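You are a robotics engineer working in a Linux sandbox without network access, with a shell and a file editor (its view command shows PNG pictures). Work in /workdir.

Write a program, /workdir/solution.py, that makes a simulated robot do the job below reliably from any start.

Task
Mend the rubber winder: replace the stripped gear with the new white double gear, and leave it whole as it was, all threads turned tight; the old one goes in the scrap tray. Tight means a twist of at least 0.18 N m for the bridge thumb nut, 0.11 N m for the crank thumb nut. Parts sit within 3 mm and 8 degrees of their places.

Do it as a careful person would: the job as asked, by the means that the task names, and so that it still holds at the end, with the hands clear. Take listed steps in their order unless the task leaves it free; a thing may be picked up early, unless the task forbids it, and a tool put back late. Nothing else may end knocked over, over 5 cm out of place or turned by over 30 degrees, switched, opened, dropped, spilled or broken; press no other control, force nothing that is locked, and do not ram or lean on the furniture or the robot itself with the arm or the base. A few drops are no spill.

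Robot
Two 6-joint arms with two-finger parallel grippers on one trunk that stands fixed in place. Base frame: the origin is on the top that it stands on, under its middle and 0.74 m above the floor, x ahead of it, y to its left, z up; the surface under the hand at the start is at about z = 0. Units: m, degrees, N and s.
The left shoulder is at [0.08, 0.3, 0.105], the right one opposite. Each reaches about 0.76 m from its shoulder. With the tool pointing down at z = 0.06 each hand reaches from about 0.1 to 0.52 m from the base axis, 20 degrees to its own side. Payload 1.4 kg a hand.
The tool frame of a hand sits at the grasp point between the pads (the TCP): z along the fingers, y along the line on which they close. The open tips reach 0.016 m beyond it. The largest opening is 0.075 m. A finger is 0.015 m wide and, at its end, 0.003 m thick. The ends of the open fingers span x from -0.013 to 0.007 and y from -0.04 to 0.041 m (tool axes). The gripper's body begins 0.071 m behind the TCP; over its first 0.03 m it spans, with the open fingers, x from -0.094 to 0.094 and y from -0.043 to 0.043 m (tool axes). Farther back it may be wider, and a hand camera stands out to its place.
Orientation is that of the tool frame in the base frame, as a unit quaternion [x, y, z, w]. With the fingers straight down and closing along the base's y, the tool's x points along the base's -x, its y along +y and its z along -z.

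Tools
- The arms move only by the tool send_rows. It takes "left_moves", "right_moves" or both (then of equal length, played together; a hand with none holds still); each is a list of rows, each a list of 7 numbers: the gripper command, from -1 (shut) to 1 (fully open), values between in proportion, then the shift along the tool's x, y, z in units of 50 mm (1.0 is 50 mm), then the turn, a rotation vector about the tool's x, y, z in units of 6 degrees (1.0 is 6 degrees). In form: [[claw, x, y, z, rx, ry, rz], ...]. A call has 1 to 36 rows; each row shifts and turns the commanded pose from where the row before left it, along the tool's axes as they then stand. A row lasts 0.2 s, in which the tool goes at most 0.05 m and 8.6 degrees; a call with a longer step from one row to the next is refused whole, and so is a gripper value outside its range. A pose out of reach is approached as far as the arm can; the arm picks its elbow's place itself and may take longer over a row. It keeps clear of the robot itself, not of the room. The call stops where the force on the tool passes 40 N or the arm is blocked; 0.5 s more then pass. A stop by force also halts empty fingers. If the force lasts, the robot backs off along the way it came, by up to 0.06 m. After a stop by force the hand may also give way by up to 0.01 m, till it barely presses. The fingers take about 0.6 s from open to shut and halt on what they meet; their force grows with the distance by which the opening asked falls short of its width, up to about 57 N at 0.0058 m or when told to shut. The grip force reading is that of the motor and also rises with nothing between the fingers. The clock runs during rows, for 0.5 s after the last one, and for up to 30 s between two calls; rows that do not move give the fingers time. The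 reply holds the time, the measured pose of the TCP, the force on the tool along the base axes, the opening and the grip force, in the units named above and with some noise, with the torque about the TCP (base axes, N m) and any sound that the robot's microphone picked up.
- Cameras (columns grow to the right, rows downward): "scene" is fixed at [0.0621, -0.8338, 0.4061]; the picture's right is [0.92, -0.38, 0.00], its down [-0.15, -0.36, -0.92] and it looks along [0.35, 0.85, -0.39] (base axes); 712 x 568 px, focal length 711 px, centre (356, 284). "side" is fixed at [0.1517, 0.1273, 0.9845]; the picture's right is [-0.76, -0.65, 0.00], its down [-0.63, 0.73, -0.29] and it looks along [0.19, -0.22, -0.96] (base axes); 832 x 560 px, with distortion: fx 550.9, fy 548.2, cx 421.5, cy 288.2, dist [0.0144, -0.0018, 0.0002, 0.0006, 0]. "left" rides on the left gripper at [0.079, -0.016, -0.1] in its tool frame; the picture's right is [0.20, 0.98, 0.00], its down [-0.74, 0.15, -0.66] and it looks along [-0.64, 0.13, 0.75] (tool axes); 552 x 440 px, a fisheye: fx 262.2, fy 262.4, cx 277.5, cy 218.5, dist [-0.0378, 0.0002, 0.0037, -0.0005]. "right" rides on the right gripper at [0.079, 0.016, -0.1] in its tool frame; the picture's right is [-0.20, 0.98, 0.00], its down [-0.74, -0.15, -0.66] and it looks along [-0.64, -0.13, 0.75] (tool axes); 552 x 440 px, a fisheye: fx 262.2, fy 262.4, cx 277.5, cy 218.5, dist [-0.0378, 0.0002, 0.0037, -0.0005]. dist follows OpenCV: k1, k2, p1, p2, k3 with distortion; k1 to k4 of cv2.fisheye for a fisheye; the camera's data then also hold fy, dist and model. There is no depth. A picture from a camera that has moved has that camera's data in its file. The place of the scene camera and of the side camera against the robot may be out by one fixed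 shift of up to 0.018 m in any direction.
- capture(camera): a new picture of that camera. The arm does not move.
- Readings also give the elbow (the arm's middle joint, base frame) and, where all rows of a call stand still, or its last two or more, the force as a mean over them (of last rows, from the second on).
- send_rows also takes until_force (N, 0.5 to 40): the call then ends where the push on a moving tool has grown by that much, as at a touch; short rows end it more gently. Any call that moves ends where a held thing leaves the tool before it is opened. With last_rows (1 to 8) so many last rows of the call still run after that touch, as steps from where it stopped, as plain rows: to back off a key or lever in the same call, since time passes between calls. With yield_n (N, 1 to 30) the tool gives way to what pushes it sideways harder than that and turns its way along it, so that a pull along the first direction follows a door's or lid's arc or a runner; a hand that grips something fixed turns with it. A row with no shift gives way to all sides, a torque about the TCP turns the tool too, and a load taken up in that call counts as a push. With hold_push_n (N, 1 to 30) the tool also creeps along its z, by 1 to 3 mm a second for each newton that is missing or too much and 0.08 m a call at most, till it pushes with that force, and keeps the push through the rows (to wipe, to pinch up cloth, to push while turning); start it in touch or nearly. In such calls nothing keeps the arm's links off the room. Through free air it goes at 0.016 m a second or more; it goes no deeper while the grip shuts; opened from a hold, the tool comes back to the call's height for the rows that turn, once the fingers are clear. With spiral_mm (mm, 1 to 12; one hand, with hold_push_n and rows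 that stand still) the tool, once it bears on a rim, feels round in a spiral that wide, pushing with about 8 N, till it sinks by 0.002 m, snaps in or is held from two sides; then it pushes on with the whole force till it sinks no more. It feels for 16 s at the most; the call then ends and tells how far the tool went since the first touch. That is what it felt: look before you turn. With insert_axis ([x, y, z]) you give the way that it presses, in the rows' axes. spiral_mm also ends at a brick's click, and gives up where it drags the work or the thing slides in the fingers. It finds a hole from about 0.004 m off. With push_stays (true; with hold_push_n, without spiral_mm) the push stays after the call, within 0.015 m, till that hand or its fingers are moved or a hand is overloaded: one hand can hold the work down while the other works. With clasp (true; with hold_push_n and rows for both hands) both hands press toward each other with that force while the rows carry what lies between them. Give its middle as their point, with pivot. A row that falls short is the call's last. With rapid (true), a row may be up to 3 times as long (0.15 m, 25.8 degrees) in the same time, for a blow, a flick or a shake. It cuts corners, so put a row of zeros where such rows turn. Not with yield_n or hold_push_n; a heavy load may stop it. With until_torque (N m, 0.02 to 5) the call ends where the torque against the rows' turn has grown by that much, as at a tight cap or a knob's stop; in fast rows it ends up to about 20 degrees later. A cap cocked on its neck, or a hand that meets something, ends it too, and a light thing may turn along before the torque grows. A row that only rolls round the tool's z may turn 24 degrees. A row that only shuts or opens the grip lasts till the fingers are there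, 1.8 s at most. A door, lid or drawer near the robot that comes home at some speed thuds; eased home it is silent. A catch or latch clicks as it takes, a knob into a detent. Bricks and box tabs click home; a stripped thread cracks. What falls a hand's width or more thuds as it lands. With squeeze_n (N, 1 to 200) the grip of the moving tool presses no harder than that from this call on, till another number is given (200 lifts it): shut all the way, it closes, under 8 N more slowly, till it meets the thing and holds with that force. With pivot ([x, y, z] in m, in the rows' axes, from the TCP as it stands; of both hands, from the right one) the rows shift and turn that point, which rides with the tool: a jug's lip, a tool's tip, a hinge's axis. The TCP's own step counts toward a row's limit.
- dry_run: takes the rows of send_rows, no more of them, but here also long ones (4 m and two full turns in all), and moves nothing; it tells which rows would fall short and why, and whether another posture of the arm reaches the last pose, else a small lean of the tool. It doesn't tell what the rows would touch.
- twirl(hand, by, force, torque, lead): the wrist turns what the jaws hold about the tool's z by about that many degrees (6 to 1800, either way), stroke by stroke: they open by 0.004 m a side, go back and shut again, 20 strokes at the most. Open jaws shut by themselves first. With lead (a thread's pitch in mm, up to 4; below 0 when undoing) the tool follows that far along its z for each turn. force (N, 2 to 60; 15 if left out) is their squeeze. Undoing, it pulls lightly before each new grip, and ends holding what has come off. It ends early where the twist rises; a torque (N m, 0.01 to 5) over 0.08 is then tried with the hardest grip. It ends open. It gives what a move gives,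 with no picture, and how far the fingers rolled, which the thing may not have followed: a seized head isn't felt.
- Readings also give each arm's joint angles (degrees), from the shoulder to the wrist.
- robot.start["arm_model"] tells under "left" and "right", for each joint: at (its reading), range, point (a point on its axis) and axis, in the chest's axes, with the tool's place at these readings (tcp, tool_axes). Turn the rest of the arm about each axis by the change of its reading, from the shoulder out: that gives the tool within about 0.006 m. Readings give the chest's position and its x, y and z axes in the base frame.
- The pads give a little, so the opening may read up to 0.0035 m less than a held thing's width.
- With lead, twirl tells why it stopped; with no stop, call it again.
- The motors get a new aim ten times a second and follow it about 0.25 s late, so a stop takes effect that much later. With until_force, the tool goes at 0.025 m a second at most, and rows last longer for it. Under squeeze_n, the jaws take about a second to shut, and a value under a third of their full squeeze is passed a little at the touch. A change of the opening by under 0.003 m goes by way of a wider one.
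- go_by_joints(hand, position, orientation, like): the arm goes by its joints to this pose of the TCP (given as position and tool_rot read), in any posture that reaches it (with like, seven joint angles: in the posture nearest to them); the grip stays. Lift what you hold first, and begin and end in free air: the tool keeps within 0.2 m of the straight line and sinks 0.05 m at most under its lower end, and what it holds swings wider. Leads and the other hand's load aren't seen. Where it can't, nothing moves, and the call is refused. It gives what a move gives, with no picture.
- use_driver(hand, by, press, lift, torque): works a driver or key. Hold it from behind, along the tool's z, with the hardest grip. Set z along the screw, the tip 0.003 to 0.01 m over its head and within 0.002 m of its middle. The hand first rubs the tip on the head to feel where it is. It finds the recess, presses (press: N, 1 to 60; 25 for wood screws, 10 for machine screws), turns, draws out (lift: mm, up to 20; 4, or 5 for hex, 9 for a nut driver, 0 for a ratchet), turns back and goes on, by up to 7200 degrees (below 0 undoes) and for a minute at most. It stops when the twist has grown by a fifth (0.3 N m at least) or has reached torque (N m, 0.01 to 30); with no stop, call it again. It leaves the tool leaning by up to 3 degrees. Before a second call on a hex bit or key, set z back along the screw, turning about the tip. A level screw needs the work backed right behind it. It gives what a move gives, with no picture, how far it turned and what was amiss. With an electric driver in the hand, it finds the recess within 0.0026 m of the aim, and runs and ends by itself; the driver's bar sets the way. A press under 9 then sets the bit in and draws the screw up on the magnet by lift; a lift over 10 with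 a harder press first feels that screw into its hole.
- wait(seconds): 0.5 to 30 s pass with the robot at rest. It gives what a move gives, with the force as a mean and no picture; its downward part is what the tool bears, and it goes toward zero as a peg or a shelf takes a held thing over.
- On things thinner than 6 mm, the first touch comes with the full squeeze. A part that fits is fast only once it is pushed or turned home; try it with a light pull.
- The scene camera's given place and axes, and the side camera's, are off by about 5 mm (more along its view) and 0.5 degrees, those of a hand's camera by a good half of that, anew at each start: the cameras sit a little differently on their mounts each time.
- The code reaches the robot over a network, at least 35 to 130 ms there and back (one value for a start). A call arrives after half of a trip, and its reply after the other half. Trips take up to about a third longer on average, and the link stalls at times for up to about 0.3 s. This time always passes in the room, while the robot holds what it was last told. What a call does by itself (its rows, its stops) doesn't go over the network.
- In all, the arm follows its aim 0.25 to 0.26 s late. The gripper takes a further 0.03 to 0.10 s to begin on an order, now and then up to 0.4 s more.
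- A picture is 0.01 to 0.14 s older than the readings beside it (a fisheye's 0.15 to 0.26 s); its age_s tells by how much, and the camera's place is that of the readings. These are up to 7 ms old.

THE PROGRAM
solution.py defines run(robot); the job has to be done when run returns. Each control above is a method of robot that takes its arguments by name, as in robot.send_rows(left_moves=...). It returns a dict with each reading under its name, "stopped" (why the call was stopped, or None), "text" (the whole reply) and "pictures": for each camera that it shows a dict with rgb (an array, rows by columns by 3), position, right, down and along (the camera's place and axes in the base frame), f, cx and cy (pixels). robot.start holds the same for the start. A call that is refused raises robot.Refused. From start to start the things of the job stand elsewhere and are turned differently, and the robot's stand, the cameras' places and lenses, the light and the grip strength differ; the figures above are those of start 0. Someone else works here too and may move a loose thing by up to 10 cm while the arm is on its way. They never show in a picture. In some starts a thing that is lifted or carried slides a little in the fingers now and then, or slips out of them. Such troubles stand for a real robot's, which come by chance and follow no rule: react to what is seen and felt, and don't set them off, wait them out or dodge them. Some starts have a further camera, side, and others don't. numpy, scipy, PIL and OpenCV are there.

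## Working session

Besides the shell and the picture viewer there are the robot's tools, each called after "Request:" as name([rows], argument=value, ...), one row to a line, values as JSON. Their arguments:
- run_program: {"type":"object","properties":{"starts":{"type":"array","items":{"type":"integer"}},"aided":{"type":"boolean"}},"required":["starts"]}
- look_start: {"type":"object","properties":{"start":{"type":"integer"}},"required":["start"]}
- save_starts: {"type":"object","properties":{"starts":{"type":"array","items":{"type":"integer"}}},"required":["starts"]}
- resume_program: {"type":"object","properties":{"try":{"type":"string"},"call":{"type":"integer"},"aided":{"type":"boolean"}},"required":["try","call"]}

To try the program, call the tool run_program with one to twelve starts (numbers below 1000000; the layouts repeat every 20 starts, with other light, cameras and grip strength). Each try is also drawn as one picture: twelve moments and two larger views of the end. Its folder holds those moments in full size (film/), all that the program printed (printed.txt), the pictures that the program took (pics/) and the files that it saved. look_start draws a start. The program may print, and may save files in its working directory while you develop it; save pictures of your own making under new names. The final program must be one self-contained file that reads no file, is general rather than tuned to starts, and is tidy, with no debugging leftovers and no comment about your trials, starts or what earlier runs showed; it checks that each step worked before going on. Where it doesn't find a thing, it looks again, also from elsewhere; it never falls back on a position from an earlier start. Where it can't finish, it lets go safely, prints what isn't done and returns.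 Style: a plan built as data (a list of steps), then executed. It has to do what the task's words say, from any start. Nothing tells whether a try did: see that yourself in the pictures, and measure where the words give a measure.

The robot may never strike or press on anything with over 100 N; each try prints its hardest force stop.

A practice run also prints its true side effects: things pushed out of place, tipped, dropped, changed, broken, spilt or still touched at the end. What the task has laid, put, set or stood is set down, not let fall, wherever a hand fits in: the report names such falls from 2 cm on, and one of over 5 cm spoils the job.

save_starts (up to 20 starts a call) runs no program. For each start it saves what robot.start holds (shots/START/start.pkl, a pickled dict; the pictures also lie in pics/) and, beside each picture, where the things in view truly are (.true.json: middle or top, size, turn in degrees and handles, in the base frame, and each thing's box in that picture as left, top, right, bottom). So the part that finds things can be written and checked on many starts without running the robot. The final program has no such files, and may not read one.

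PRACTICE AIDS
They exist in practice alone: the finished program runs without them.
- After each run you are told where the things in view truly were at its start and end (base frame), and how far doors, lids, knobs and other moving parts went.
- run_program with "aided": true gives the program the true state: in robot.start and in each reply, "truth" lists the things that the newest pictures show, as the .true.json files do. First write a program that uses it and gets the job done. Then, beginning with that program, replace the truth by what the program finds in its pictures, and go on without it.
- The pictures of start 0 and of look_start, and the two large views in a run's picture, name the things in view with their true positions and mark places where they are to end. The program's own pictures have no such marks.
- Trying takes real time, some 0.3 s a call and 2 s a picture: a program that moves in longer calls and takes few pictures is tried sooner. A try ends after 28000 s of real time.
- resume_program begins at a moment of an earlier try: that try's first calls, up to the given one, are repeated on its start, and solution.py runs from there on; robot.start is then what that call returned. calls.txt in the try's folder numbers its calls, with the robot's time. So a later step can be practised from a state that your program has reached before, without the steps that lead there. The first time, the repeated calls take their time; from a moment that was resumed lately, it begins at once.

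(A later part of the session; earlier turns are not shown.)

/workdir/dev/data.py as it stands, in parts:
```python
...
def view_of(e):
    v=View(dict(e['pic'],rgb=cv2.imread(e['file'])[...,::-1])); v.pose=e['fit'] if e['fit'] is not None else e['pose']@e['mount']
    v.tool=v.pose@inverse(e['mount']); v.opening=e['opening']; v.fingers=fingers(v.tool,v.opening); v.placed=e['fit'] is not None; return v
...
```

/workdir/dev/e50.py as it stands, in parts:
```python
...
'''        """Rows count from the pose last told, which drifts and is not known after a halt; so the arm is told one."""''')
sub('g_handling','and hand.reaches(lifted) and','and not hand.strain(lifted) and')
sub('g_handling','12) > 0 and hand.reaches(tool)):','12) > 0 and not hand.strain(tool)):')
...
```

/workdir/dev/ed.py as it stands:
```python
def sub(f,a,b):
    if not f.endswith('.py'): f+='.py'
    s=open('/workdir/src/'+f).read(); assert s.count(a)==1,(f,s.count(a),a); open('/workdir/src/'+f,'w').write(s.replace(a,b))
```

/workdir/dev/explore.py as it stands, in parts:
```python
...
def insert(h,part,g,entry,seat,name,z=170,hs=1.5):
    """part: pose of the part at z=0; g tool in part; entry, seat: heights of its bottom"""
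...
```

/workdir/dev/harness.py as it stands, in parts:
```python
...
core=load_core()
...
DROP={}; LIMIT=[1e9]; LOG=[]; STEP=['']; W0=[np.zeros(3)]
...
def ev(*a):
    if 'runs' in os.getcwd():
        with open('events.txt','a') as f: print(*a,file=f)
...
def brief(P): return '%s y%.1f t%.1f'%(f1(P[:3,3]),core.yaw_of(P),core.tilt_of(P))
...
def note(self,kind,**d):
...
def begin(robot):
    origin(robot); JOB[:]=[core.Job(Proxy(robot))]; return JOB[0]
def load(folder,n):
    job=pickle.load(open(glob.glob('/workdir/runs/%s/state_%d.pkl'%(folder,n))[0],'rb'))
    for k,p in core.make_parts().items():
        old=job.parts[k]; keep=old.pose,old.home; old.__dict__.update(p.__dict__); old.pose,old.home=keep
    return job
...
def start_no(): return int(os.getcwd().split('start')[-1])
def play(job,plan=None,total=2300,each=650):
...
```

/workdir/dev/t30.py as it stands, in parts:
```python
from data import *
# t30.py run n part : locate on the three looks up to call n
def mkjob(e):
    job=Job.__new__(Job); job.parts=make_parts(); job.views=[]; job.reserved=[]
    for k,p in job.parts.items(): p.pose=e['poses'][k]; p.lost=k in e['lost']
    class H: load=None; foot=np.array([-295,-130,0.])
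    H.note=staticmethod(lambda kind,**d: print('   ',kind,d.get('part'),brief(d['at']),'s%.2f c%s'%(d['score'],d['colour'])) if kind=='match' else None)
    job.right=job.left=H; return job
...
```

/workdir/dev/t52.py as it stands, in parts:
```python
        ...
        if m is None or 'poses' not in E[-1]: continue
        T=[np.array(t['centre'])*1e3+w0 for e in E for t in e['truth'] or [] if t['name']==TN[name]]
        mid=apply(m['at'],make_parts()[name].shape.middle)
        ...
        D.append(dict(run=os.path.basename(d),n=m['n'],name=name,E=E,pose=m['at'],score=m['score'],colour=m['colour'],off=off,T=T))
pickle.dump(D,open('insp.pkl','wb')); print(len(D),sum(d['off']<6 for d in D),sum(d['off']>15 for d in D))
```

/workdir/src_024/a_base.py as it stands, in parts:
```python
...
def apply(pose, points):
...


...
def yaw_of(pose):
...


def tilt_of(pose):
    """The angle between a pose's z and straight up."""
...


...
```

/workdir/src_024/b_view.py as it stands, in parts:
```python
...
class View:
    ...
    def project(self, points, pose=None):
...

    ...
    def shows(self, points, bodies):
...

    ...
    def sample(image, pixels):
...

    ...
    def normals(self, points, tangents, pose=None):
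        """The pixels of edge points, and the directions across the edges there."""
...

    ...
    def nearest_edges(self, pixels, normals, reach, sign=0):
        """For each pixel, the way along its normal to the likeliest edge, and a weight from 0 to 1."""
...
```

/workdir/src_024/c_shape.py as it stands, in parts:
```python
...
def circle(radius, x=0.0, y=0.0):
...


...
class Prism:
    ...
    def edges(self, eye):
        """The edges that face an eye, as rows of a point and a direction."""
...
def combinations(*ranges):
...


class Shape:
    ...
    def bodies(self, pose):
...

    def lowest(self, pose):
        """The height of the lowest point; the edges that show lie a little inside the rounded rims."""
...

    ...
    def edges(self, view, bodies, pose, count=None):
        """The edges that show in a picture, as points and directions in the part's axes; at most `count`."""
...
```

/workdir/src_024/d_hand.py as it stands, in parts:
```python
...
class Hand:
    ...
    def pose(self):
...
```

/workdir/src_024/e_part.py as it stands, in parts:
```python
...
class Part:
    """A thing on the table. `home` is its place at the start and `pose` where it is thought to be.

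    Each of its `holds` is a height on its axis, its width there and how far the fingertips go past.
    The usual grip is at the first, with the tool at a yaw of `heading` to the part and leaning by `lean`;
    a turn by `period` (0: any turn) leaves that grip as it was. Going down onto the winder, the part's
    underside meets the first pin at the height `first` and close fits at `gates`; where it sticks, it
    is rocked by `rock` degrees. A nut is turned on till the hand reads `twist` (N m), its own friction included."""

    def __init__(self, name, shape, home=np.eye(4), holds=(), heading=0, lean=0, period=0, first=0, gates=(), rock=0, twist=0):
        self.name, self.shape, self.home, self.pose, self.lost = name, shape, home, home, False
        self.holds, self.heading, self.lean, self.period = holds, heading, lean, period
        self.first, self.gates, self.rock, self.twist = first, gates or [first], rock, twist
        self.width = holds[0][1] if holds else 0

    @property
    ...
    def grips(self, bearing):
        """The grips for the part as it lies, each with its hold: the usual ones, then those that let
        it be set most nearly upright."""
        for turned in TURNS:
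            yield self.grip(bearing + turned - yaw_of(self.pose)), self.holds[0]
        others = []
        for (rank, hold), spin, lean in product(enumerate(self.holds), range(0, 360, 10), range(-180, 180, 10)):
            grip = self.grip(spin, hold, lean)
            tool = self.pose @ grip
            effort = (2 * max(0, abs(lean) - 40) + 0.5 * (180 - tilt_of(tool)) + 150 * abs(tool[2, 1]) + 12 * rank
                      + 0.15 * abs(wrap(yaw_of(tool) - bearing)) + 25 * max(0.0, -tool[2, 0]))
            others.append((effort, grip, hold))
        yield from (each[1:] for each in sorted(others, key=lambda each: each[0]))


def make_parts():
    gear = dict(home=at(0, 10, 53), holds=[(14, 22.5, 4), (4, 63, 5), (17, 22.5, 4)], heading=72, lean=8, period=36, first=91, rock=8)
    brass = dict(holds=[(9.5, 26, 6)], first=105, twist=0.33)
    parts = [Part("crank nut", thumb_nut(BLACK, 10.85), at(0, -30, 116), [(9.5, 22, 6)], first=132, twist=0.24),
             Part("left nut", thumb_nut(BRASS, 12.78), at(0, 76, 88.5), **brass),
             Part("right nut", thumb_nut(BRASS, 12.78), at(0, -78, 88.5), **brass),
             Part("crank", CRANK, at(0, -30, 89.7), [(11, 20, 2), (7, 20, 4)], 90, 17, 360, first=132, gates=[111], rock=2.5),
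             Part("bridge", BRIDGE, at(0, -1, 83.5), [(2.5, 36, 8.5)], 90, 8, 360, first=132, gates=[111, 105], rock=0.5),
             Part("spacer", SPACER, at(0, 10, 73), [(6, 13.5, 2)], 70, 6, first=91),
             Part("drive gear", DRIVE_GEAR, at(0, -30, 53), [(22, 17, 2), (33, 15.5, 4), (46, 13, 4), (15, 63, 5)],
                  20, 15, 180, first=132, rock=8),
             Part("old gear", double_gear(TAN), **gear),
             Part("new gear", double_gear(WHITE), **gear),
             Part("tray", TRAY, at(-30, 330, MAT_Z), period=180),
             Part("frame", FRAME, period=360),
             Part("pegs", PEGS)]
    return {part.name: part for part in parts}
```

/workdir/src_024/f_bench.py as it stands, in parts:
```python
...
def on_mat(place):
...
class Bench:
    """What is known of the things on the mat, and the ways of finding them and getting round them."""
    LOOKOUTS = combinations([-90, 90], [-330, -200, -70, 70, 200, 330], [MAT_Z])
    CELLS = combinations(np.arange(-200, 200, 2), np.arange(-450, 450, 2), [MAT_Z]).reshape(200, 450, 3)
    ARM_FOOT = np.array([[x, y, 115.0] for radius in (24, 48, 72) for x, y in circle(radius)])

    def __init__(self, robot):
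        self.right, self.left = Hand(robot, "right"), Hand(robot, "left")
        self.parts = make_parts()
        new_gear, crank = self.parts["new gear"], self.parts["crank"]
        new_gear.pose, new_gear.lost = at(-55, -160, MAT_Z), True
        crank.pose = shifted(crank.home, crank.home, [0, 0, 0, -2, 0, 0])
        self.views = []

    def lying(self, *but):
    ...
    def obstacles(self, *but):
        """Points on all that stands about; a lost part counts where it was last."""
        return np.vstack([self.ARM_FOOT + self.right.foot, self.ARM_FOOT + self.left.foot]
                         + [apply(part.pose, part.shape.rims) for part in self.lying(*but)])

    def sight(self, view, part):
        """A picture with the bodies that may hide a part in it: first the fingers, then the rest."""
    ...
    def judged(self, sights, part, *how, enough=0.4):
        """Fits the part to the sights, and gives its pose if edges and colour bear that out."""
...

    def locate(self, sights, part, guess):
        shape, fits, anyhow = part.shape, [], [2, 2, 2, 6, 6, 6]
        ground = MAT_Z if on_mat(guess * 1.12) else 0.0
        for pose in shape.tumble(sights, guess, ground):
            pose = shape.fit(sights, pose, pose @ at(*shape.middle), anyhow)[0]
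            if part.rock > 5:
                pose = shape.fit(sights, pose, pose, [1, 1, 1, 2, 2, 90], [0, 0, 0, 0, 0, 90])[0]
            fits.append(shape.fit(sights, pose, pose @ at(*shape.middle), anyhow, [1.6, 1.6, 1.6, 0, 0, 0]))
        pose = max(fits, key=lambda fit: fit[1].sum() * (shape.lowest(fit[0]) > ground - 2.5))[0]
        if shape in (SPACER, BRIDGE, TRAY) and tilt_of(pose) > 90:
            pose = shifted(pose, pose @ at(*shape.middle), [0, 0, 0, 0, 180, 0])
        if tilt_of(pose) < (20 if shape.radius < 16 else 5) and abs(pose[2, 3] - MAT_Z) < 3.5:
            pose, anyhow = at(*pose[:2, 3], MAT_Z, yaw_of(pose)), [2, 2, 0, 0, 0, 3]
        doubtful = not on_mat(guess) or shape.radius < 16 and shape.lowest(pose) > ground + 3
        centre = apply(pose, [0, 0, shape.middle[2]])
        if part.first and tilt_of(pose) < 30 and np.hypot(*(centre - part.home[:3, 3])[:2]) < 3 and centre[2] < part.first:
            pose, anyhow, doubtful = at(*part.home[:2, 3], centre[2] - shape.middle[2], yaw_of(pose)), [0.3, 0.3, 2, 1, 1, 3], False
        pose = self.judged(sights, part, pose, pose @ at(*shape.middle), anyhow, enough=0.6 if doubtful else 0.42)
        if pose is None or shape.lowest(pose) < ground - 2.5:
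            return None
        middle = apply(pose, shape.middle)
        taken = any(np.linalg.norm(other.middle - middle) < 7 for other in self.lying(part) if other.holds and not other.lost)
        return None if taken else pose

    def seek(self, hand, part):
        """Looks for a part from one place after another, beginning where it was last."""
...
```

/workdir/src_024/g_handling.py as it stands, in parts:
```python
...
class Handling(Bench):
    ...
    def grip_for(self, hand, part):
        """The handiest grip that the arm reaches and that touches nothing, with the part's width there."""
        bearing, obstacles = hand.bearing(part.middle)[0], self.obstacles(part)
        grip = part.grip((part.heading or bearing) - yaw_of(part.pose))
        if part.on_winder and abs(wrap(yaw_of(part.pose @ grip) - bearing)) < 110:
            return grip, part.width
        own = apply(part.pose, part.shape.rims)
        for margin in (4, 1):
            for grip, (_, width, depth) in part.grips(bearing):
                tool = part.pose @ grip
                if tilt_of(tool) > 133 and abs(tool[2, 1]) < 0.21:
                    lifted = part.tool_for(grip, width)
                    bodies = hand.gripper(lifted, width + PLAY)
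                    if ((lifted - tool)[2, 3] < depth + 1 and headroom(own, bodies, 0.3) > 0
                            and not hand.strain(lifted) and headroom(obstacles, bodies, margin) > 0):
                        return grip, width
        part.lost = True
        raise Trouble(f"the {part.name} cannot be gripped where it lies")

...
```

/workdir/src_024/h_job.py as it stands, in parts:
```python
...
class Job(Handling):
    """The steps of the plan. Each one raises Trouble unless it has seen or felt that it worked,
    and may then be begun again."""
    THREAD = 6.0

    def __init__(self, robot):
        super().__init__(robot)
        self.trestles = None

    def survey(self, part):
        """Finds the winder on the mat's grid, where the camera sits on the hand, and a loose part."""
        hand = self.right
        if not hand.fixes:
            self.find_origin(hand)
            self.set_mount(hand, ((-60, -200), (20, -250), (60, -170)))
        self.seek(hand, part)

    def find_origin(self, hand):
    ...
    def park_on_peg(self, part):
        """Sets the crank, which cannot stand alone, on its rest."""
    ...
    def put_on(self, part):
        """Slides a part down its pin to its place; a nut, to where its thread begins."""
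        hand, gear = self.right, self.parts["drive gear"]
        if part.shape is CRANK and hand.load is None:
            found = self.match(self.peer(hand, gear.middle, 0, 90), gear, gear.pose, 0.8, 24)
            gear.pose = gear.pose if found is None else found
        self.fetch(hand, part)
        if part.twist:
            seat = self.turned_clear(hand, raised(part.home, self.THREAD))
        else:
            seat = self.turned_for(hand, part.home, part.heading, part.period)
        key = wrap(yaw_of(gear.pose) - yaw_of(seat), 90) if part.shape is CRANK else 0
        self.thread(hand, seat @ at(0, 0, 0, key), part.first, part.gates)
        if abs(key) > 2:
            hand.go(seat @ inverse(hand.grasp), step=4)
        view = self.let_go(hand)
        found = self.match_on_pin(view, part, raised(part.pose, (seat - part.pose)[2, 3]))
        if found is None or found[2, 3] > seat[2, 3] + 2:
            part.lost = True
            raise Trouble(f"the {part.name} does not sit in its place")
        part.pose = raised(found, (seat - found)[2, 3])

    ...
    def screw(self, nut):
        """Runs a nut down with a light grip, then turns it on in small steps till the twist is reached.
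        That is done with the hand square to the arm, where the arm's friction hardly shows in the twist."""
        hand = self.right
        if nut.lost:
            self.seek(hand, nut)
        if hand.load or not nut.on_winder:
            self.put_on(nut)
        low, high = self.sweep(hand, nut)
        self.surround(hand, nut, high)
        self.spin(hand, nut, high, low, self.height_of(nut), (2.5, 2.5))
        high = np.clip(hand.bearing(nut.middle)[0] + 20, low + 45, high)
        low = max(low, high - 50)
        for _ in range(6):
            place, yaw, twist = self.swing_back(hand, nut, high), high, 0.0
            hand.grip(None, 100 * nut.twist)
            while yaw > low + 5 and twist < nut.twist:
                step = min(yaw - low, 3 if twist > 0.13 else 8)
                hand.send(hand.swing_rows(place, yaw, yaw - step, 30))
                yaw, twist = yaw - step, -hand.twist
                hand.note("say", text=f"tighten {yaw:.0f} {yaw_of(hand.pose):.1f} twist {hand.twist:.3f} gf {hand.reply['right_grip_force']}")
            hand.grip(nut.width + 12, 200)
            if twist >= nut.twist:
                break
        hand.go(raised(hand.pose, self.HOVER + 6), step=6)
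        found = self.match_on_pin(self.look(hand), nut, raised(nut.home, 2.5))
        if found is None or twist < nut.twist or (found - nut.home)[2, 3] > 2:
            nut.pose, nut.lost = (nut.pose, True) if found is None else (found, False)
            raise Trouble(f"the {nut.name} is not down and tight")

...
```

```bash
cd /workdir/dev; sed -i "s/if t\['name'\]==TN\[name\]\]/if t['name']==TN[name] and 'centre' in t]/" t52.py; python t52.py; cat > t53.py <<'EOF'
from t30 import *
D=pickle.load(open('insp.pkl','rb')); out=[]
for d in D:
    job=mkjob(d['E'][-1]); part=job.parts[d['name']]; part.lost=True; sh=part.shape; pose=d['pose']; F=[]
    for e in d['E']:
        if e['fit'] is None: continue
        v=view_of(e); _,bodies=job.sight(v,part)
        known=np.zeros(v.rgb.shape[:2],np.uint8)
        for o in [x for x in job.lying() if not x.lost]+[Part('mat',MAT)]:
            P=apply(o.pose,o.shape.edges(*job.sight(v,o),o.pose)[0]); known[tuple(np.round(v.project(P)).astype(int).T[::-1])]=1
        known=cv2.dilate(known,np.ones((3,3)))
        pts,ways=sh.edges(v,bodies,pose); n_all=len(sh.edges(v,[],pose)[0])
        if len(pts)<5: F.append([0,0,0,0]); continue
        px,nr=v.normals(apply(pose,pts),ways@pose[:3,:3].T); miss,w=v.nearest_edges(px,nr,1.2)
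        hit=np.minimum(1,4*w)*(np.abs(miss)<0.7); hit2=np.minimum(1,2*w)*(np.abs(miss)<0.7); fresh=v.sample(known,px[None])[0]==0
        F.append([hit.mean(),len(pts)/max(n_all,1),(hit*fresh).sum()/(fresh.sum()+0.15*n_all),(hit2*fresh).sum()/(fresh.sum()+0.15*n_all)])
    F=np.array(F); rims=apply(pose,sh.rims)
    ground=MAT_Z if on_mat(apply(pose,sh.middle)) else 0
    depth=min((rims@b[:,:3].T+b[:,3]).max(1).min() for o in job.lying(part) if not o.lost for b in o.shape.bodies(o.pose))
    out.append((d['off'],d['run'],d['n'],d['name'],d['score'],np.sort(F[:,1])[-2],np.sort(F[:,2])[-2],np.sort(F[:,3])[-2],sh.lowest(pose)-ground,depth,d['colour'] or 0,tilt_of(pose)))
pickle.dump(out,open('feat.pkl','wb'))
for o in sorted(out,key=lambda o:(o[0]>8,o[6])):
    if o[0]>8 and o[4]>0.38 or o[0]<=8 and o[6]<0.5: print('%4.0f %s %4d %-10s s%.2f vis%.2f fresh%.2f f2 %.2f low%5.1f gap%5.1f c%.1f t%.0f'%o)
EOF
time python t53.py
```

```text
177 116 55
   1 023_start30  606 tray       s0.29 vis0.94 fresh0.13 f2 0.13 low  0.0 gap 41.3 c1.0 t0
   1 023_start27  699 tray       s0.35 vis0.94 fresh0.19 f2 0.19 low  0.0 gap 43.2 c1.0 t0
   3 023_start30  684 tray       s0.49 vis0.92 fresh0.25 f2 0.25 low  0.2 gap 42.9 c1.0 t3
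   1 023_start30  666 tray       s0.23 vis0.93 fresh0.30 f2 0.30 low  0.0 gap 43.4 c1.0 t0
   1 023_start27  709 tray       s0.35 vis0.95 fresh0.31 f2 0.31 low  0.0 gap 43.1 c1.0 t0
   0 024_start57  572 crank      s0.39 vis1.00 fresh0.32 f2 0.32 low101.1 gap  1.8 c1.0 t15
   1 023_start27  764 tray       s0.38 vis0.98 fresh0.32 f2 0.32 low  0.0 gap 43.0 c1.0 t0
   1 023_start27  723 tray       s0.30 vis0.91 fresh0.35 f2 0.35 low -0.0 gap 43.4 c1.0 t0
   1 023_start27  754 tray       s0.33 vis0.97 fresh0.35 f2 0.35 low  0.0 gap 42.9 c1.0 t0
   1 023_start30  620 tray       s0.30 vis0.91 fresh0.37 f2 0.37 low  0.0 gap 43.6 c1.0 t0
   1 020_start12  294 new gear   s0.45 vis1.00 fresh0.38 f2 0.36 low 43.7 gap  0.6 c1.0 t61
   1 023_start30  656 tray       s0.25 vis0.95 fresh0.46 f2 0.46 low  0.0 gap 42.2 c1.0 t0
   0 024_start57  639 crank      s0.59 vis1.00 fresh0.47 f2 0.46 low101.2 gap  0.9 c1.0 t15
   0 023_start27  286 drive gear s0.55 vis1.00 fresh0.48 f2 0.47 low  0.0 gap 35.6 c1.0 t0
   1 023_start27  689 tray       s0.32 vis0.98 fresh0.49 f2 0.49 low -0.0 gap 42.5 c1.0 t0
 264 023_start28  295 spacer     s0.39 vis0.70 fresh0.00 f2 0.00 low 11.8 gap -2.4 c1.0 t50
 267 024_start42  706 crank nut  s0.60 vis0.30 fresh0.00 f2 0.00 low 34.5 gap -1.9 c1.0 t63
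 279 024_start54  505 left nut   s0.44 vis1.00 fresh0.01 f2 0.01 low  5.1 gap -8.9 c1.0 t56
  82 024_start57  589 crank      s0.50 vis0.34 fresh0.02 f2 0.02 low  8.2 gap -3.6 c1.0 t158
 185 020_start13  739 crank      s0.44 vis0.26 fresh0.08 f2 0.05 low -2.8 gap -3.5 c1.0 t158
 229 024_start42  636 crank nut  s0.39 vis1.00 fresh0.09 f2 0.05 low 47.1 gap  3.5 c1.0 t103
 113 020_start3  327 spacer     s0.40 vis0.52 fresh0.12 f2 0.08 low 69.7 gap -1.6 c1.0 t66
  83 024_start57  632 crank      s0.41 vis0.32 fresh0.12 f2 0.10 low -0.5 gap -3.3 c1.0 t64
  99 024_start57  603 crank      s0.42 vis0.12 fresh0.13 f2 0.09 low  7.9 gap -1.6 c1.0 t19
 260 024_start42  747 crank nut  s0.41 vis0.38 fresh0.15 f2 0.12 low 21.0 gap -1.5 c1.0 t115
 207 024_start42  670 crank nut  s0.49 vis0.86 fresh0.18 f2 0.12 low 53.0 gap  0.9 c1.0 t77
 320 024_start54  512 left nut   s0.40 vis1.00 fresh0.18 f2 0.14 low -0.6 gap -8.0 c1.0 t70
 120 024_start57  610 crank      s0.43 vis0.86 fresh0.22 f2 0.15 low 15.1 gap  6.4 c1.0 t96
 412 024_start54  495 left nut   s0.41 vis1.00 fresh0.26 f2 0.24 low -1.4 gap -7.6 c1.0 t48
 228 024_start42  643 crank nut  s0.53 vis1.00 fresh0.31 f2 0.16 low 79.4 gap  3.0 c1.0 t74
 415 024_start54  522 left nut   s0.54 vis1.00 fresh0.32 f2 0.28 low  0.5 gap -8.6 c1.0 t46
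  12 023_start32  320 new gear   s0.47 vis0.93 fresh0.34 f2 0.33 low  6.4 gap -1.8 c0.9 t112
  91 020_start3  385 spacer     s0.59 vis0.35 fresh0.35 f2 0.32 low 29.2 gap -3.1 c1.0 t70
   8 023_start33  627 crank      s0.42 vis1.00 fresh0.36 f2 0.33 low -0.6 gap  7.8 c1.0 t86
  12 023_start32  331 new gear   s0.46 vis0.93 fresh0.37 f2 0.35 low  8.0 gap -1.5 c1.0 t112
 469 024_start42  626 crank nut  s0.45 vis1.00 fresh0.38 f2 0.32 low -2.9 gap153.5 c1.0 t112
  12 023_start32  342 new gear   s0.45 vis0.94 fresh0.38 f2 0.36 low  8.5 gap -1.7 c1.0 t112
  12 023_start32  309 new gear   s0.46 vis0.93 fresh0.38 f2 0.36 low  8.5 gap -1.2 c1.0 t112
 557 023_start33  633 crank      s0.50 vis1.00 fresh0.40 f2 0.38 low -0.9 gap328.7 c1.0 t162
  12 023_start32  298 new gear   s0.68 vis0.53 fresh0.40 f2 0.40 low  8.1 gap -1.8 c0.8 t112
 250 024_start42  771 crank nut  s0.78 vis0.37 fresh0.44 f2 0.44 low  3.4 gap -3.8 c1.0 t107
 249 024_start42  790 crank nut  s0.80 vis0.26 fresh0.51 f2 0.50 low -2.1 gap -3.7 c1.0 t108
 251 024_start42  694 crank nut  s0.75 vis0.36 fresh0.54 f2 0.54 low  4.1 gap -3.1 c1.0 t107
 251 024_start42  735 crank nut  s0.75 vis0.44 fresh0.57 f2 0.57 low  4.2 gap -3.1 c1.0 t105
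  20 020_start5  767 tray       s0.49 vis1.00 fresh0.57 f2 0.57 low  0.0 gap 11.7 c1.0 t179
 250 024_start42  723 crank nut  s0.77 vis0.36 fresh0.58 f2 0.58 low  4.2 gap -3.1 c0.9 t106
  20 020_start5  739 old gear   s0.77 vis0.99 fresh0.67 f2 0.66 low  0.0 gap  3.3 c1.0 t0
real	2m8.887s
user	2m15.476s
sys	0m1.404s
```

```bash
cd /workdir; for d in runs/02[34]_*; do a=$(awk '/== put_on new gear/{f=1} /== put_on drive gear/{f=0} f' $d/events.txt | grep "match drive gear" | tail -1 | sed 's/.*\] y/y/;s/ t[0-9.]* / /' ); a=$(awk '/== put_on new gear/{f=1} /== put_on drive gear/{f=0} f' $d/events.txt | grep "match drive gear" | tail -1 | awk '{print $8,$10,$15}'); b=$(awk '/== screw left nut/{f=1} f' $d/events.txt | grep "match drive gear" | head -1| awk '{print $8,$10,$15}'); echo "$(basename $d) $a | $b"; done
```

```text
023_start21 y-0.3 s0.71 y0 | 
023_start23 y179.3 s0.72 y-1 | y179.1 s0.73 y-1
023_start24 y-0.8 s0.69 y-1 | y-0.9 s0.67 y-1
023_start26 y-0.4 s0.73 y0 | y-1.1 s0.77 y-1
023_start27 y179.2 s0.60 y-1 | y178.2 s0.49 y-1
023_start28 y-1.7 s0.66 y-1 | y-2.5 s0.68 y-2
023_start29 y0.3 s0.63 y0 | y-0.2 s0.62 y0
023_start30 y-2.1 s0.70 y-2 | y-2.4 s0.72 y-2
023_start32  | 
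023_start33 y-0.4 s0.68 y0 | y-2.4 s0.66 y-3
023_start35 y0.4 s0.73 y0 | y-0.5 s0.67 y-1
023_start39 y0.3 s0.70 y0 | y0.3 s0.74 y1
024_start40 y-0.4 s0.67 y0 | y-0.6 s0.65 y0
024_start41 y0.2 s0.63 y0 | y-1.1 s0.53 y0
024_start42 y0.2 s0.64 y0 | y2.0 s0.61 y2
024_start44 y0.1 s0.70 y0 | y0.1 s0.66 y0
024_start45 y-0.1 s0.72 y0 | y-0.2 s0.70 y0
024_start50 y0.2 s0.72 y0 | y0.1 s0.72 y0
024_start51 y-1.8 s0.63 y-1 | y-1.5 s0.61 y-1
024_start54 y-0.4 s0.73 y0 | y-0.5 s0.67 y0
024_start55 y0.4 s0.68 y1 | y0.2 s0.72 y1
024_start56 y-0.2 s0.74 y0 | 
024_start57 y0.1 s0.71 y0 | y-0.1 s0.68 y0
024_start59 y0.0 s0.66 y0 | y-0.1 s0.69 y0
```

```bash
cd /workdir/dev; cat > e51.py <<'EOF'
from ed import sub
# parts
sub('e_part','''is rocked by `rock` degrees. A nut is turned on till the hand reads `twist` (N m), its own friction included."""''',
'''is rocked by `rock` degrees. A nut is tight from `twist` (N m) on."""''')
sub('e_part','first=105, twist=0.33','first=105, twist=0.18')
sub('e_part','first=132, twist=0.24','first=132, twist=0.11')
sub('e_part','''        others = []
        for (rank, hold), spin, lean in product(enumerate(self.holds), range(0, 360, 10), range(-180, 180, 10)):
''','''        others, spins = [], (90, 270) if self.shape is BRIDGE else range(0, 360, 10)
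        for (rank, hold), spin, lean in product(enumerate(self.holds), spins, range(-180, 180, 10)):
''')
# bench
sub('f_bench','CELLS = combinations(np.arange(-200, 200, 2), np.arange(-450, 450, 2), [MAT_Z]).reshape(200, 450, 3)',
 'CELLS = combinations(np.arange(-200, 236, 2), np.arange(-450, 450, 2), [MAT_Z]).reshape(-1, 450, 3)')
sub('f_bench','''for x, y in circle(radius)])
''','''for x, y in circle(radius)])
    LEAFLET = np.array([[238 + 0.75 * z, y, z] for y in range(-200, 201, 20) for z in range(20, 250, 20)])
''')
sub('f_bench','np.vstack([self.ARM_FOOT + self.right.foot, self.ARM_FOOT + self.left.foot]','np.vstack([self.LEAFLET, self.ARM_FOOT + self.right.foot, self.ARM_FOOT + self.left.foot]')
sub('f_bench','''    def locate(self, sights, part, guess):
        shape, fits, anyhow = part.shape, [], [2, 2, 2, 6, 6, 6]
''','''    def may_lie(self, sights, part, pose, ground):
        """Whether a part could lie so: in sight, borne by something, and not inside anything else."""
        rims, middle = apply(pose, part.shape.rims), apply(pose, part.shape.middle)
        in_view = sorted(view.shows(rims, bodies).mean() for view, bodies in sights)[-2]
        clearance = min((rims @ faces[:, :3].T + faces[:, 3]).max(1).min() for faces in sights[0][1][2:])
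        height = part.shape.lowest(pose) - ground
        taken = any(np.linalg.norm(other.middle - middle) < 7 for other in self.lying(part) if other.holds and not other.lost)
        self.right.note("say", text=f"   may lie: view {in_view:.2f} clear {clearance:.1f} height {height:.1f} taken {taken}")
        return in_view > 0.4 and min(height, clearance) > -2.8 and min(height - 2, clearance) < 4 and not taken

    def locate(self, sights, part, guess):
        shape, fits, anyhow = part.shape, [], [2, 2, 2, 6, 6, 6]
''')
sub('f_bench','''        pose = max(fits, key=lambda fit: fit[1].sum() * (shape.lowest(fit[0]) > ground - 2.5))[0]
''','''        pose = max(fits, key=lambda fit: fit[1].sum() * (1 + self.may_lie(sights, part, fit[0], ground)))[0]
''')
sub('f_bench','''        if part.first and tilt_of(pose) < 30 and np.hypot(*(centre - part.home[:3, 3])[:2]) < 3 and centre[2] < part.first:
            pose, anyhow, doubtful = at(*part.home[:2, 3], centre[2] - shape.middle[2], yaw_of(pose)), [0.3, 0.3, 2, 1, 1, 3], False
        pose = self.judged(sights, part, pose, pose @ at(*shape.middle), anyhow, enough=0.6 if doubtful else 0.42)
        if pose is None or shape.lowest(pose) < ground - 2.5:
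            return None
        middle = apply(pose, shape.middle)
        taken = any(np.linalg.norm(other.middle - middle) < 7 for other in self.lying(part) if other.holds and not other.lost)
        return None if taken else pose
''','''        if tilt_of(pose) < 30 and np.hypot(*(centre - part.home[:3, 3])[:2]) < 3 and centre[2] < part.first:
            pose = at(*part.home[:2, 3], centre[2] - shape.middle[2], yaw_of(pose))
            return self.judged(sights, part, pose, pose @ at(*shape.middle), [0.3, 0.3, 2, 1, 1, 3])
        pose = self.judged(sights, part, pose, pose @ at(*shape.middle), anyhow, enough=0.6 if doubtful else 0.38)
        return pose if pose is not None and self.may_lie(sights, part, pose, ground) else None
''')
# handling
sub('g_handling','''        for margin in (4, 1):
            for grip, (_, width, depth) in part.grips(bearing):
                tool = part.pose @ grip
                if tilt_of(tool) > 133 and abs(tool[2, 1]) < 0.21:
''','''        for margin, slant in ((4, 0.21), (1, 0.21), (1, 0.5)):
            for grip, (_, width, depth) in part.grips(bearing):
                tool = part.pose @ grip
                if tilt_of(tool) > 133 and abs(tool[2, 1]) < slant:
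''')
# job
sub('h_job','''        if part.shape is CRANK and hand.load is None:
''','''        if part.shape is CRANK:
            if hand.load or part.lost:
                self.park_on_peg(part)
''')
sub('h_job','''        hand = self.right
        if nut.lost:
            self.seek(hand, nut)
        if hand.load or not nut.on_winder:
            self.put_on(nut)
''','''        hand, enough = self.right, nut.twist + self.SPARE_TWIST
        if nut.lost:
            self.seek(hand, nut)
        if hand.load or not nut.on_winder:
            self.put_on(nut)
''')
sub('h_job','''    THREAD = 6.0
''','''    THREAD = 6.0
    SPARE_TWIST = 0.18
''')
sub('h_job','hand.grip(None, 100 * nut.twist)','hand.grip(None, 35)')
sub('h_job','while yaw > low + 5 and twist < nut.twist:','while yaw > low + 5 and twist < enough:')
sub('h_job','if twist >= nut.twist:','if twist >= enough:')
sub('h_job','if found is None or twist < nut.twist or','if found is None or twist < enough or')
sub('h_job','''till the twist is reached.
        That is done with the hand square to the arm, where the arm's friction hardly shows in the twist."""''',
'''till it is tight with some twist
        to spare. That is done with the hand square to the arm, where the arm's friction shows least in the twist."""''')
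EOF
python e51.py; cat > t54.py <<'EOF'
from t30 import *
D=pickle.load(open('insp.pkl','rb')); bad=0
for d in D:
    job=mkjob(d['E'][-1]); part=job.parts[d['name']]; part.lost=True; txt=[]
    job.right.note=staticmethod(lambda kind,**k: txt.append(k.get('text')))
    sights=[job.sight(view_of(e),part) for e in d['E'] if e['fit'] is not None]
    ok=job.may_lie(sights,part,d['pose'],MAT_Z if on_mat(apply(d['pose'],part.shape.middle)*1.12) else 0)
    if d['off']<8 and not ok or d['off']>15 and ok and d['score']>0.36: print('%4.0f'%d['off'],d['run'],d['n'],d['name'],'s%.2f'%d['score'],brief(d['pose']),ok,txt[-1])
EOF
time python t54.py
```

```text
   0 020_start13 19 new gear s0.74 [-128.9 -153.9 9.0] y165.7 t0.0 False    may lie: view 1.00 clear 49.1 height 9.0 taken False
   0 020_start3 19 new gear s0.85 [-127.0 -107.9 9.0] y69.2 t0.0 False    may lie: view 1.00 clear 45.3 height 9.0 taken False
 169 020_start3 293 spacer s0.38 [-2.5 -142.7 26.5] y-172.8 t77.7 True    may lie: view 0.79 clear -0.4 height 11.5 taken False
 113 020_start3 327 spacer s0.40 [7.0 76.1 84.2] y3.4 t66.2 True    may lie: view 0.42 clear -1.6 height 69.7 taken False
  20 020_start5 739 old gear s0.77 [-53.6 178.8 9.0] y160.9 t0.0 True    may lie: view 0.99 clear 3.3 height 0.0 taken False
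  20 020_start5 767 tray s0.49 [-10.4 329.8 36.2] y180.0 t179.0 True    may lie: view 0.91 clear 11.7 height 0.0 taken False
   0 021_start3 19 new gear s0.85 [-127.0 -107.9 9.0] y69.2 t0.0 False    may lie: view 1.00 clear 45.3 height 9.0 taken False
   0 023_start23 19 new gear s0.85 [-127.0 -107.9 9.0] y-110.8 t0.0 False    may lie: view 1.00 clear 45.4 height 9.0 taken False
   3 023_start28 224 bridge s0.62 [91.7 -108.2 12.7] y-2.6 t14.7 False    may lie: view 0.94 clear -3.0 height -1.1 taken False
 264 023_start28 295 spacer s0.39 [-18.8 -244.5 25.3] y-99.9 t49.9 True    may lie: view 0.50 clear -2.4 height 11.8 taken False
   0 023_start33 19 new gear s0.85 [-128.9 -153.9 9.0] y165.7 t0.0 False    may lie: view 1.00 clear 49.1 height 9.0 taken False
 557 023_start33 633 crank s0.50 [-187.6 -495.4 56.7] y88.9 t161.6 True    may lie: view 1.00 clear 328.7 height -0.9 taken False
 229 024_start42 636 crank nut s0.39 [40.6 -61.5 69.7] y-80.5 t102.7 True    may lie: view 1.00 clear 3.5 height 47.1 taken False
 228 024_start42 643 crank nut s0.53 [15.0 -10.2 97.4] y-173.1 t74.3 True    may lie: view 1.00 clear 3.0 height 79.4 taken False
 207 024_start42 670 crank nut s0.49 [21.8 19.3 71.1] y-179.6 t76.5 True    may lie: view 0.83 clear 0.9 height 53.0 taken False
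 260 024_start42 747 crank nut s0.41 [-22.8 11.1 45.7] y-167.2 t115.1 True    may lie: view 0.42 clear -1.5 height 21.0 taken False
 279 024_start54 505 left nut s0.44 [-4.6 255.5 21.8] y-157.8 t55.9 True    may lie: view 1.00 clear 29.5 height 5.1 taken False
 320 024_start54 512 left nut s0.40 [-86.4 289.5 18.5] y-161.6 t69.9 True    may lie: view 1.00 clear 53.7 height -0.6 taken False
real	0m39.147s
user	0m38.483s
sys	0m0.589s
```

```bash
cd /workdir/dev; python - <<'EOF'
import pickle,collections,numpy as np
D=pickle.load(open('insp.pkl','rb')); S=collections.defaultdict(list)
for d in D:
    if d['off']<8: S[d['name']].append(round(d['score'],2))
for k,v in S.items(): print(k,len(v),[float(x) for x in sorted(v)[:8]])
EOF
cat > e52.py <<'EOF'
from ed import sub
sub('f_bench','''        height = part.shape.lowest(pose) - ground
''','''        lowest = part.shape.lowest(pose)
''')
sub('f_bench','height {height:.1f} taken','lowest {lowest:.1f} taken')
sub('f_bench','''        return in_view > 0.4 and min(height, clearance) > -2.8 and min(height - 2, clearance) < 4 and not taken
''','''        borne = lowest < MAT_Z + 6 or clearance < 4
        return in_view > 0.45 and borne and lowest > ground - 2.5 and clearance > -3.5 and not taken
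''')
sub('f_bench','''        doubtful = not on_mat(guess) or shape.radius < 16 and shape.lowest(pose) > ground + 3
''','')
sub('f_bench','''        pose = self.judged(sights, part, pose, pose @ at(*shape.middle), anyhow, enough=0.6 if doubtful else 0.38)
''','''        enough = 0.38 if shape.radius > 16 and on_mat(guess) else 0.5 if shape.lowest(pose) < MAT_Z + 3 else 0.6
        pose = self.judged(sights, part, pose, pose @ at(*shape.middle), anyhow, enough=enough)
''')
EOF
python e52.py; python t54.py
```

```text
new gear 53 [0.45, 0.73, 0.74, 0.74, 0.75, 0.76, 0.76, 0.76]
right nut 6 [0.84, 0.85, 0.94, 0.94, 0.95, 0.95]
spacer 5 [0.43, 0.75, 0.78, 0.78, 0.88]
left nut 6 [0.86, 0.87, 0.89, 0.94, 0.95, 0.95]
bridge 14 [0.62, 0.64, 0.75, 0.85, 0.86, 0.97, 0.99, 0.99]
crank nut 6 [0.79, 0.92, 0.93, 0.93, 0.94, 0.95]
crank 6 [0.39, 0.57, 0.59, 0.59, 0.62, 0.63]
drive gear 5 [0.55, 0.59, 0.63, 0.67, 0.67]
tray 13 [0.23, 0.25, 0.27, 0.29, 0.3, 0.3, 0.3, 0.32]
old gear 2 [0.68, 0.77]
 169 020_start3 293 spacer s0.38 [-2.5 -142.7 26.5] y-172.8 t77.7 True    may lie: view 0.79 clear -0.4 lowest 20.5 taken False
  91 020_start3 385 spacer s0.59 [-34.0 -68.1 44.0] y142.8 t69.6 True    may lie: view 0.50 clear -3.1 lowest 38.2 taken False
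  20 020_start5 739 old gear s0.77 [-53.6 178.8 9.0] y160.9 t0.0 True    may lie: view 0.99 clear 3.3 lowest 9.0 taken False
  20 020_start5 767 tray s0.49 [-10.4 329.8 36.2] y180.0 t179.0 True    may lie: view 0.91 clear 11.7 lowest 9.0 taken False
 264 023_start28 295 spacer s0.39 [-18.8 -244.5 25.3] y-99.9 t49.9 True    may lie: view 0.50 clear -2.4 lowest 20.8 taken False
 557 023_start33 633 crank s0.50 [-187.6 -495.4 56.7] y88.9 t161.6 True    may lie: view 1.00 clear 328.7 lowest -0.9 taken False
 229 024_start42 636 crank nut s0.39 [40.6 -61.5 69.7] y-80.5 t102.7 True    may lie: view 1.00 clear 3.5 lowest 56.1 taken False
 228 024_start42 643 crank nut s0.53 [15.0 -10.2 97.4] y-173.1 t74.3 True    may lie: view 1.00 clear 3.0 lowest 88.4 taken False
 207 024_start42 670 crank nut s0.49 [21.8 19.3 71.1] y-179.6 t76.5 True    may lie: view 0.83 clear 0.9 lowest 62.0 taken False
 412 024_start54 495 left nut s0.41 [7.9 391.6 13.6] y134.1 t47.8 True    may lie: view 1.00 clear 103.9 lowest 7.6 taken False
 279 024_start54 505 left nut s0.44 [-4.6 255.5 21.8] y-157.8 t55.9 True    may lie: view 1.00 clear 29.5 lowest 14.1 taken False
 320 024_start54 512 left nut s0.40 [-86.4 289.5 18.5] y-161.6 t69.9 True    may lie: view 1.00 clear 53.7 lowest 8.4 taken False
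 415 024_start54 522 left nut s0.54 [-44.2 390.7 15.1] y95.1 t46.0 True    may lie: view 1.00 clear 146.5 lowest 9.5 taken False
```

```bash
cd /workdir/dev; python - <<'EOF'
from ed import sub
sub('f_bench','enough = 0.38 if shape.radius > 16 and on_mat(guess) else 0.5 if shape.lowest(pose) < MAT_Z + 3 else 0.6','enough = 0.38 if shape.radius > 16 and on_mat(guess) else 0.62')
sub('f_bench','''        self.right.note("say", text=f"   may lie: view {in_view:.2f} clear {clearance:.1f} lowest {lowest:.1f} taken {taken}")
''','')
EOF
(python t30.py 024_start57 572:crank 639:crank 589:crank; python t30.py 023_start28 224:bridge 312:spacer) | cut -c1-140 | grep -v match & (python t30.py 024_start42 694:crank_nut 723:crank_nut; python t30.py 023_start33 19:new_gear 627:crank) | cut -c1-140 | grep -v match; wait; python mock.py 15 | cut -c1-200
cd ..; cat > solution.py <<'EOF'
import sys; sys.path.insert(0,'/workdir/dev')
from harness import *
def run(robot):
    n=start_no(); r=np.random.default_rng(n); steps=['%s %s'%(s.__name__,p) for s,p in core.PLAN if s.__name__ not in('survey','screw','stand_clear','unscrew')]
    for s in (steps[:8] if n%3==0 else steps[8:]):
        if r.random()<0.7: DROP[s]=int(r.integers(5,34))
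    ev('DROPS',DROP); job=begin(robot)
    play(job,core.PLAN[:13] if n%3==0 else None,total=4200,each=900)
EOF
cp -r src src_026
```

```text
694:crank_nut [-30.45  16.96  25.65] False T[531 -118 11.0] y25 t120 cpu 7.2
723:crank_nut [-30.4   18.88  25.65] False T[531 -118 11.0] y25 t120 cpu 5.1
19:new_gear [-126.  -154.    19.2] [-128.9 -153.9 9.0] y-14.3 t0.0 T[226 -324 9.0] y166 t0 cpu 8.1
627:crank [-120.   40.   21.] [-103.7 21.9 19.0] y-7.8 t87.8 T[226 -146 -7.5] y-6 t89 cpu 7.9
572:crank [  0.    -6.06 123.2 ] [0.4 -31.8 112.7] y7.0 t14.7 T[305 -197 105.5] y6 t15 cpu 8.7
639:crank [ -4.77  -6.21 101.44] [0.2 -31.8 112.9] y6.3 t15.1 T[305 -197 105.5] y6 t15 cpu 8.1
589:crank [-2. 20. 21.] False T[305 -197 105.5] y6 t15 cpu 7.9
224:bridge [ 90.   -80.    11.47] [91.7 -108.2 12.5] y-2.5 t14.6 T[448 -278 15.5] y-3 t157 cpu 8.6
312:spacer [ 0. 10. 86.] [0.2 10.1 73.2] y-97.6 t0.2 T[355 -160 73.0] y-1 t0 cpu 4.7
   grip crank rel yaw 27 lean 17 usual True
15 [-245. -230.] t 1239 calls 547 cpu 28 new gear(2,-249,y-78) crank nut(99,-100,y-19) left nut(25,-338,y-73) right nut(-69,-301,y-1) bridge(-23,-319,y-112) spacer(39,-160,y-56) drive gear(99,-170,y-1
```

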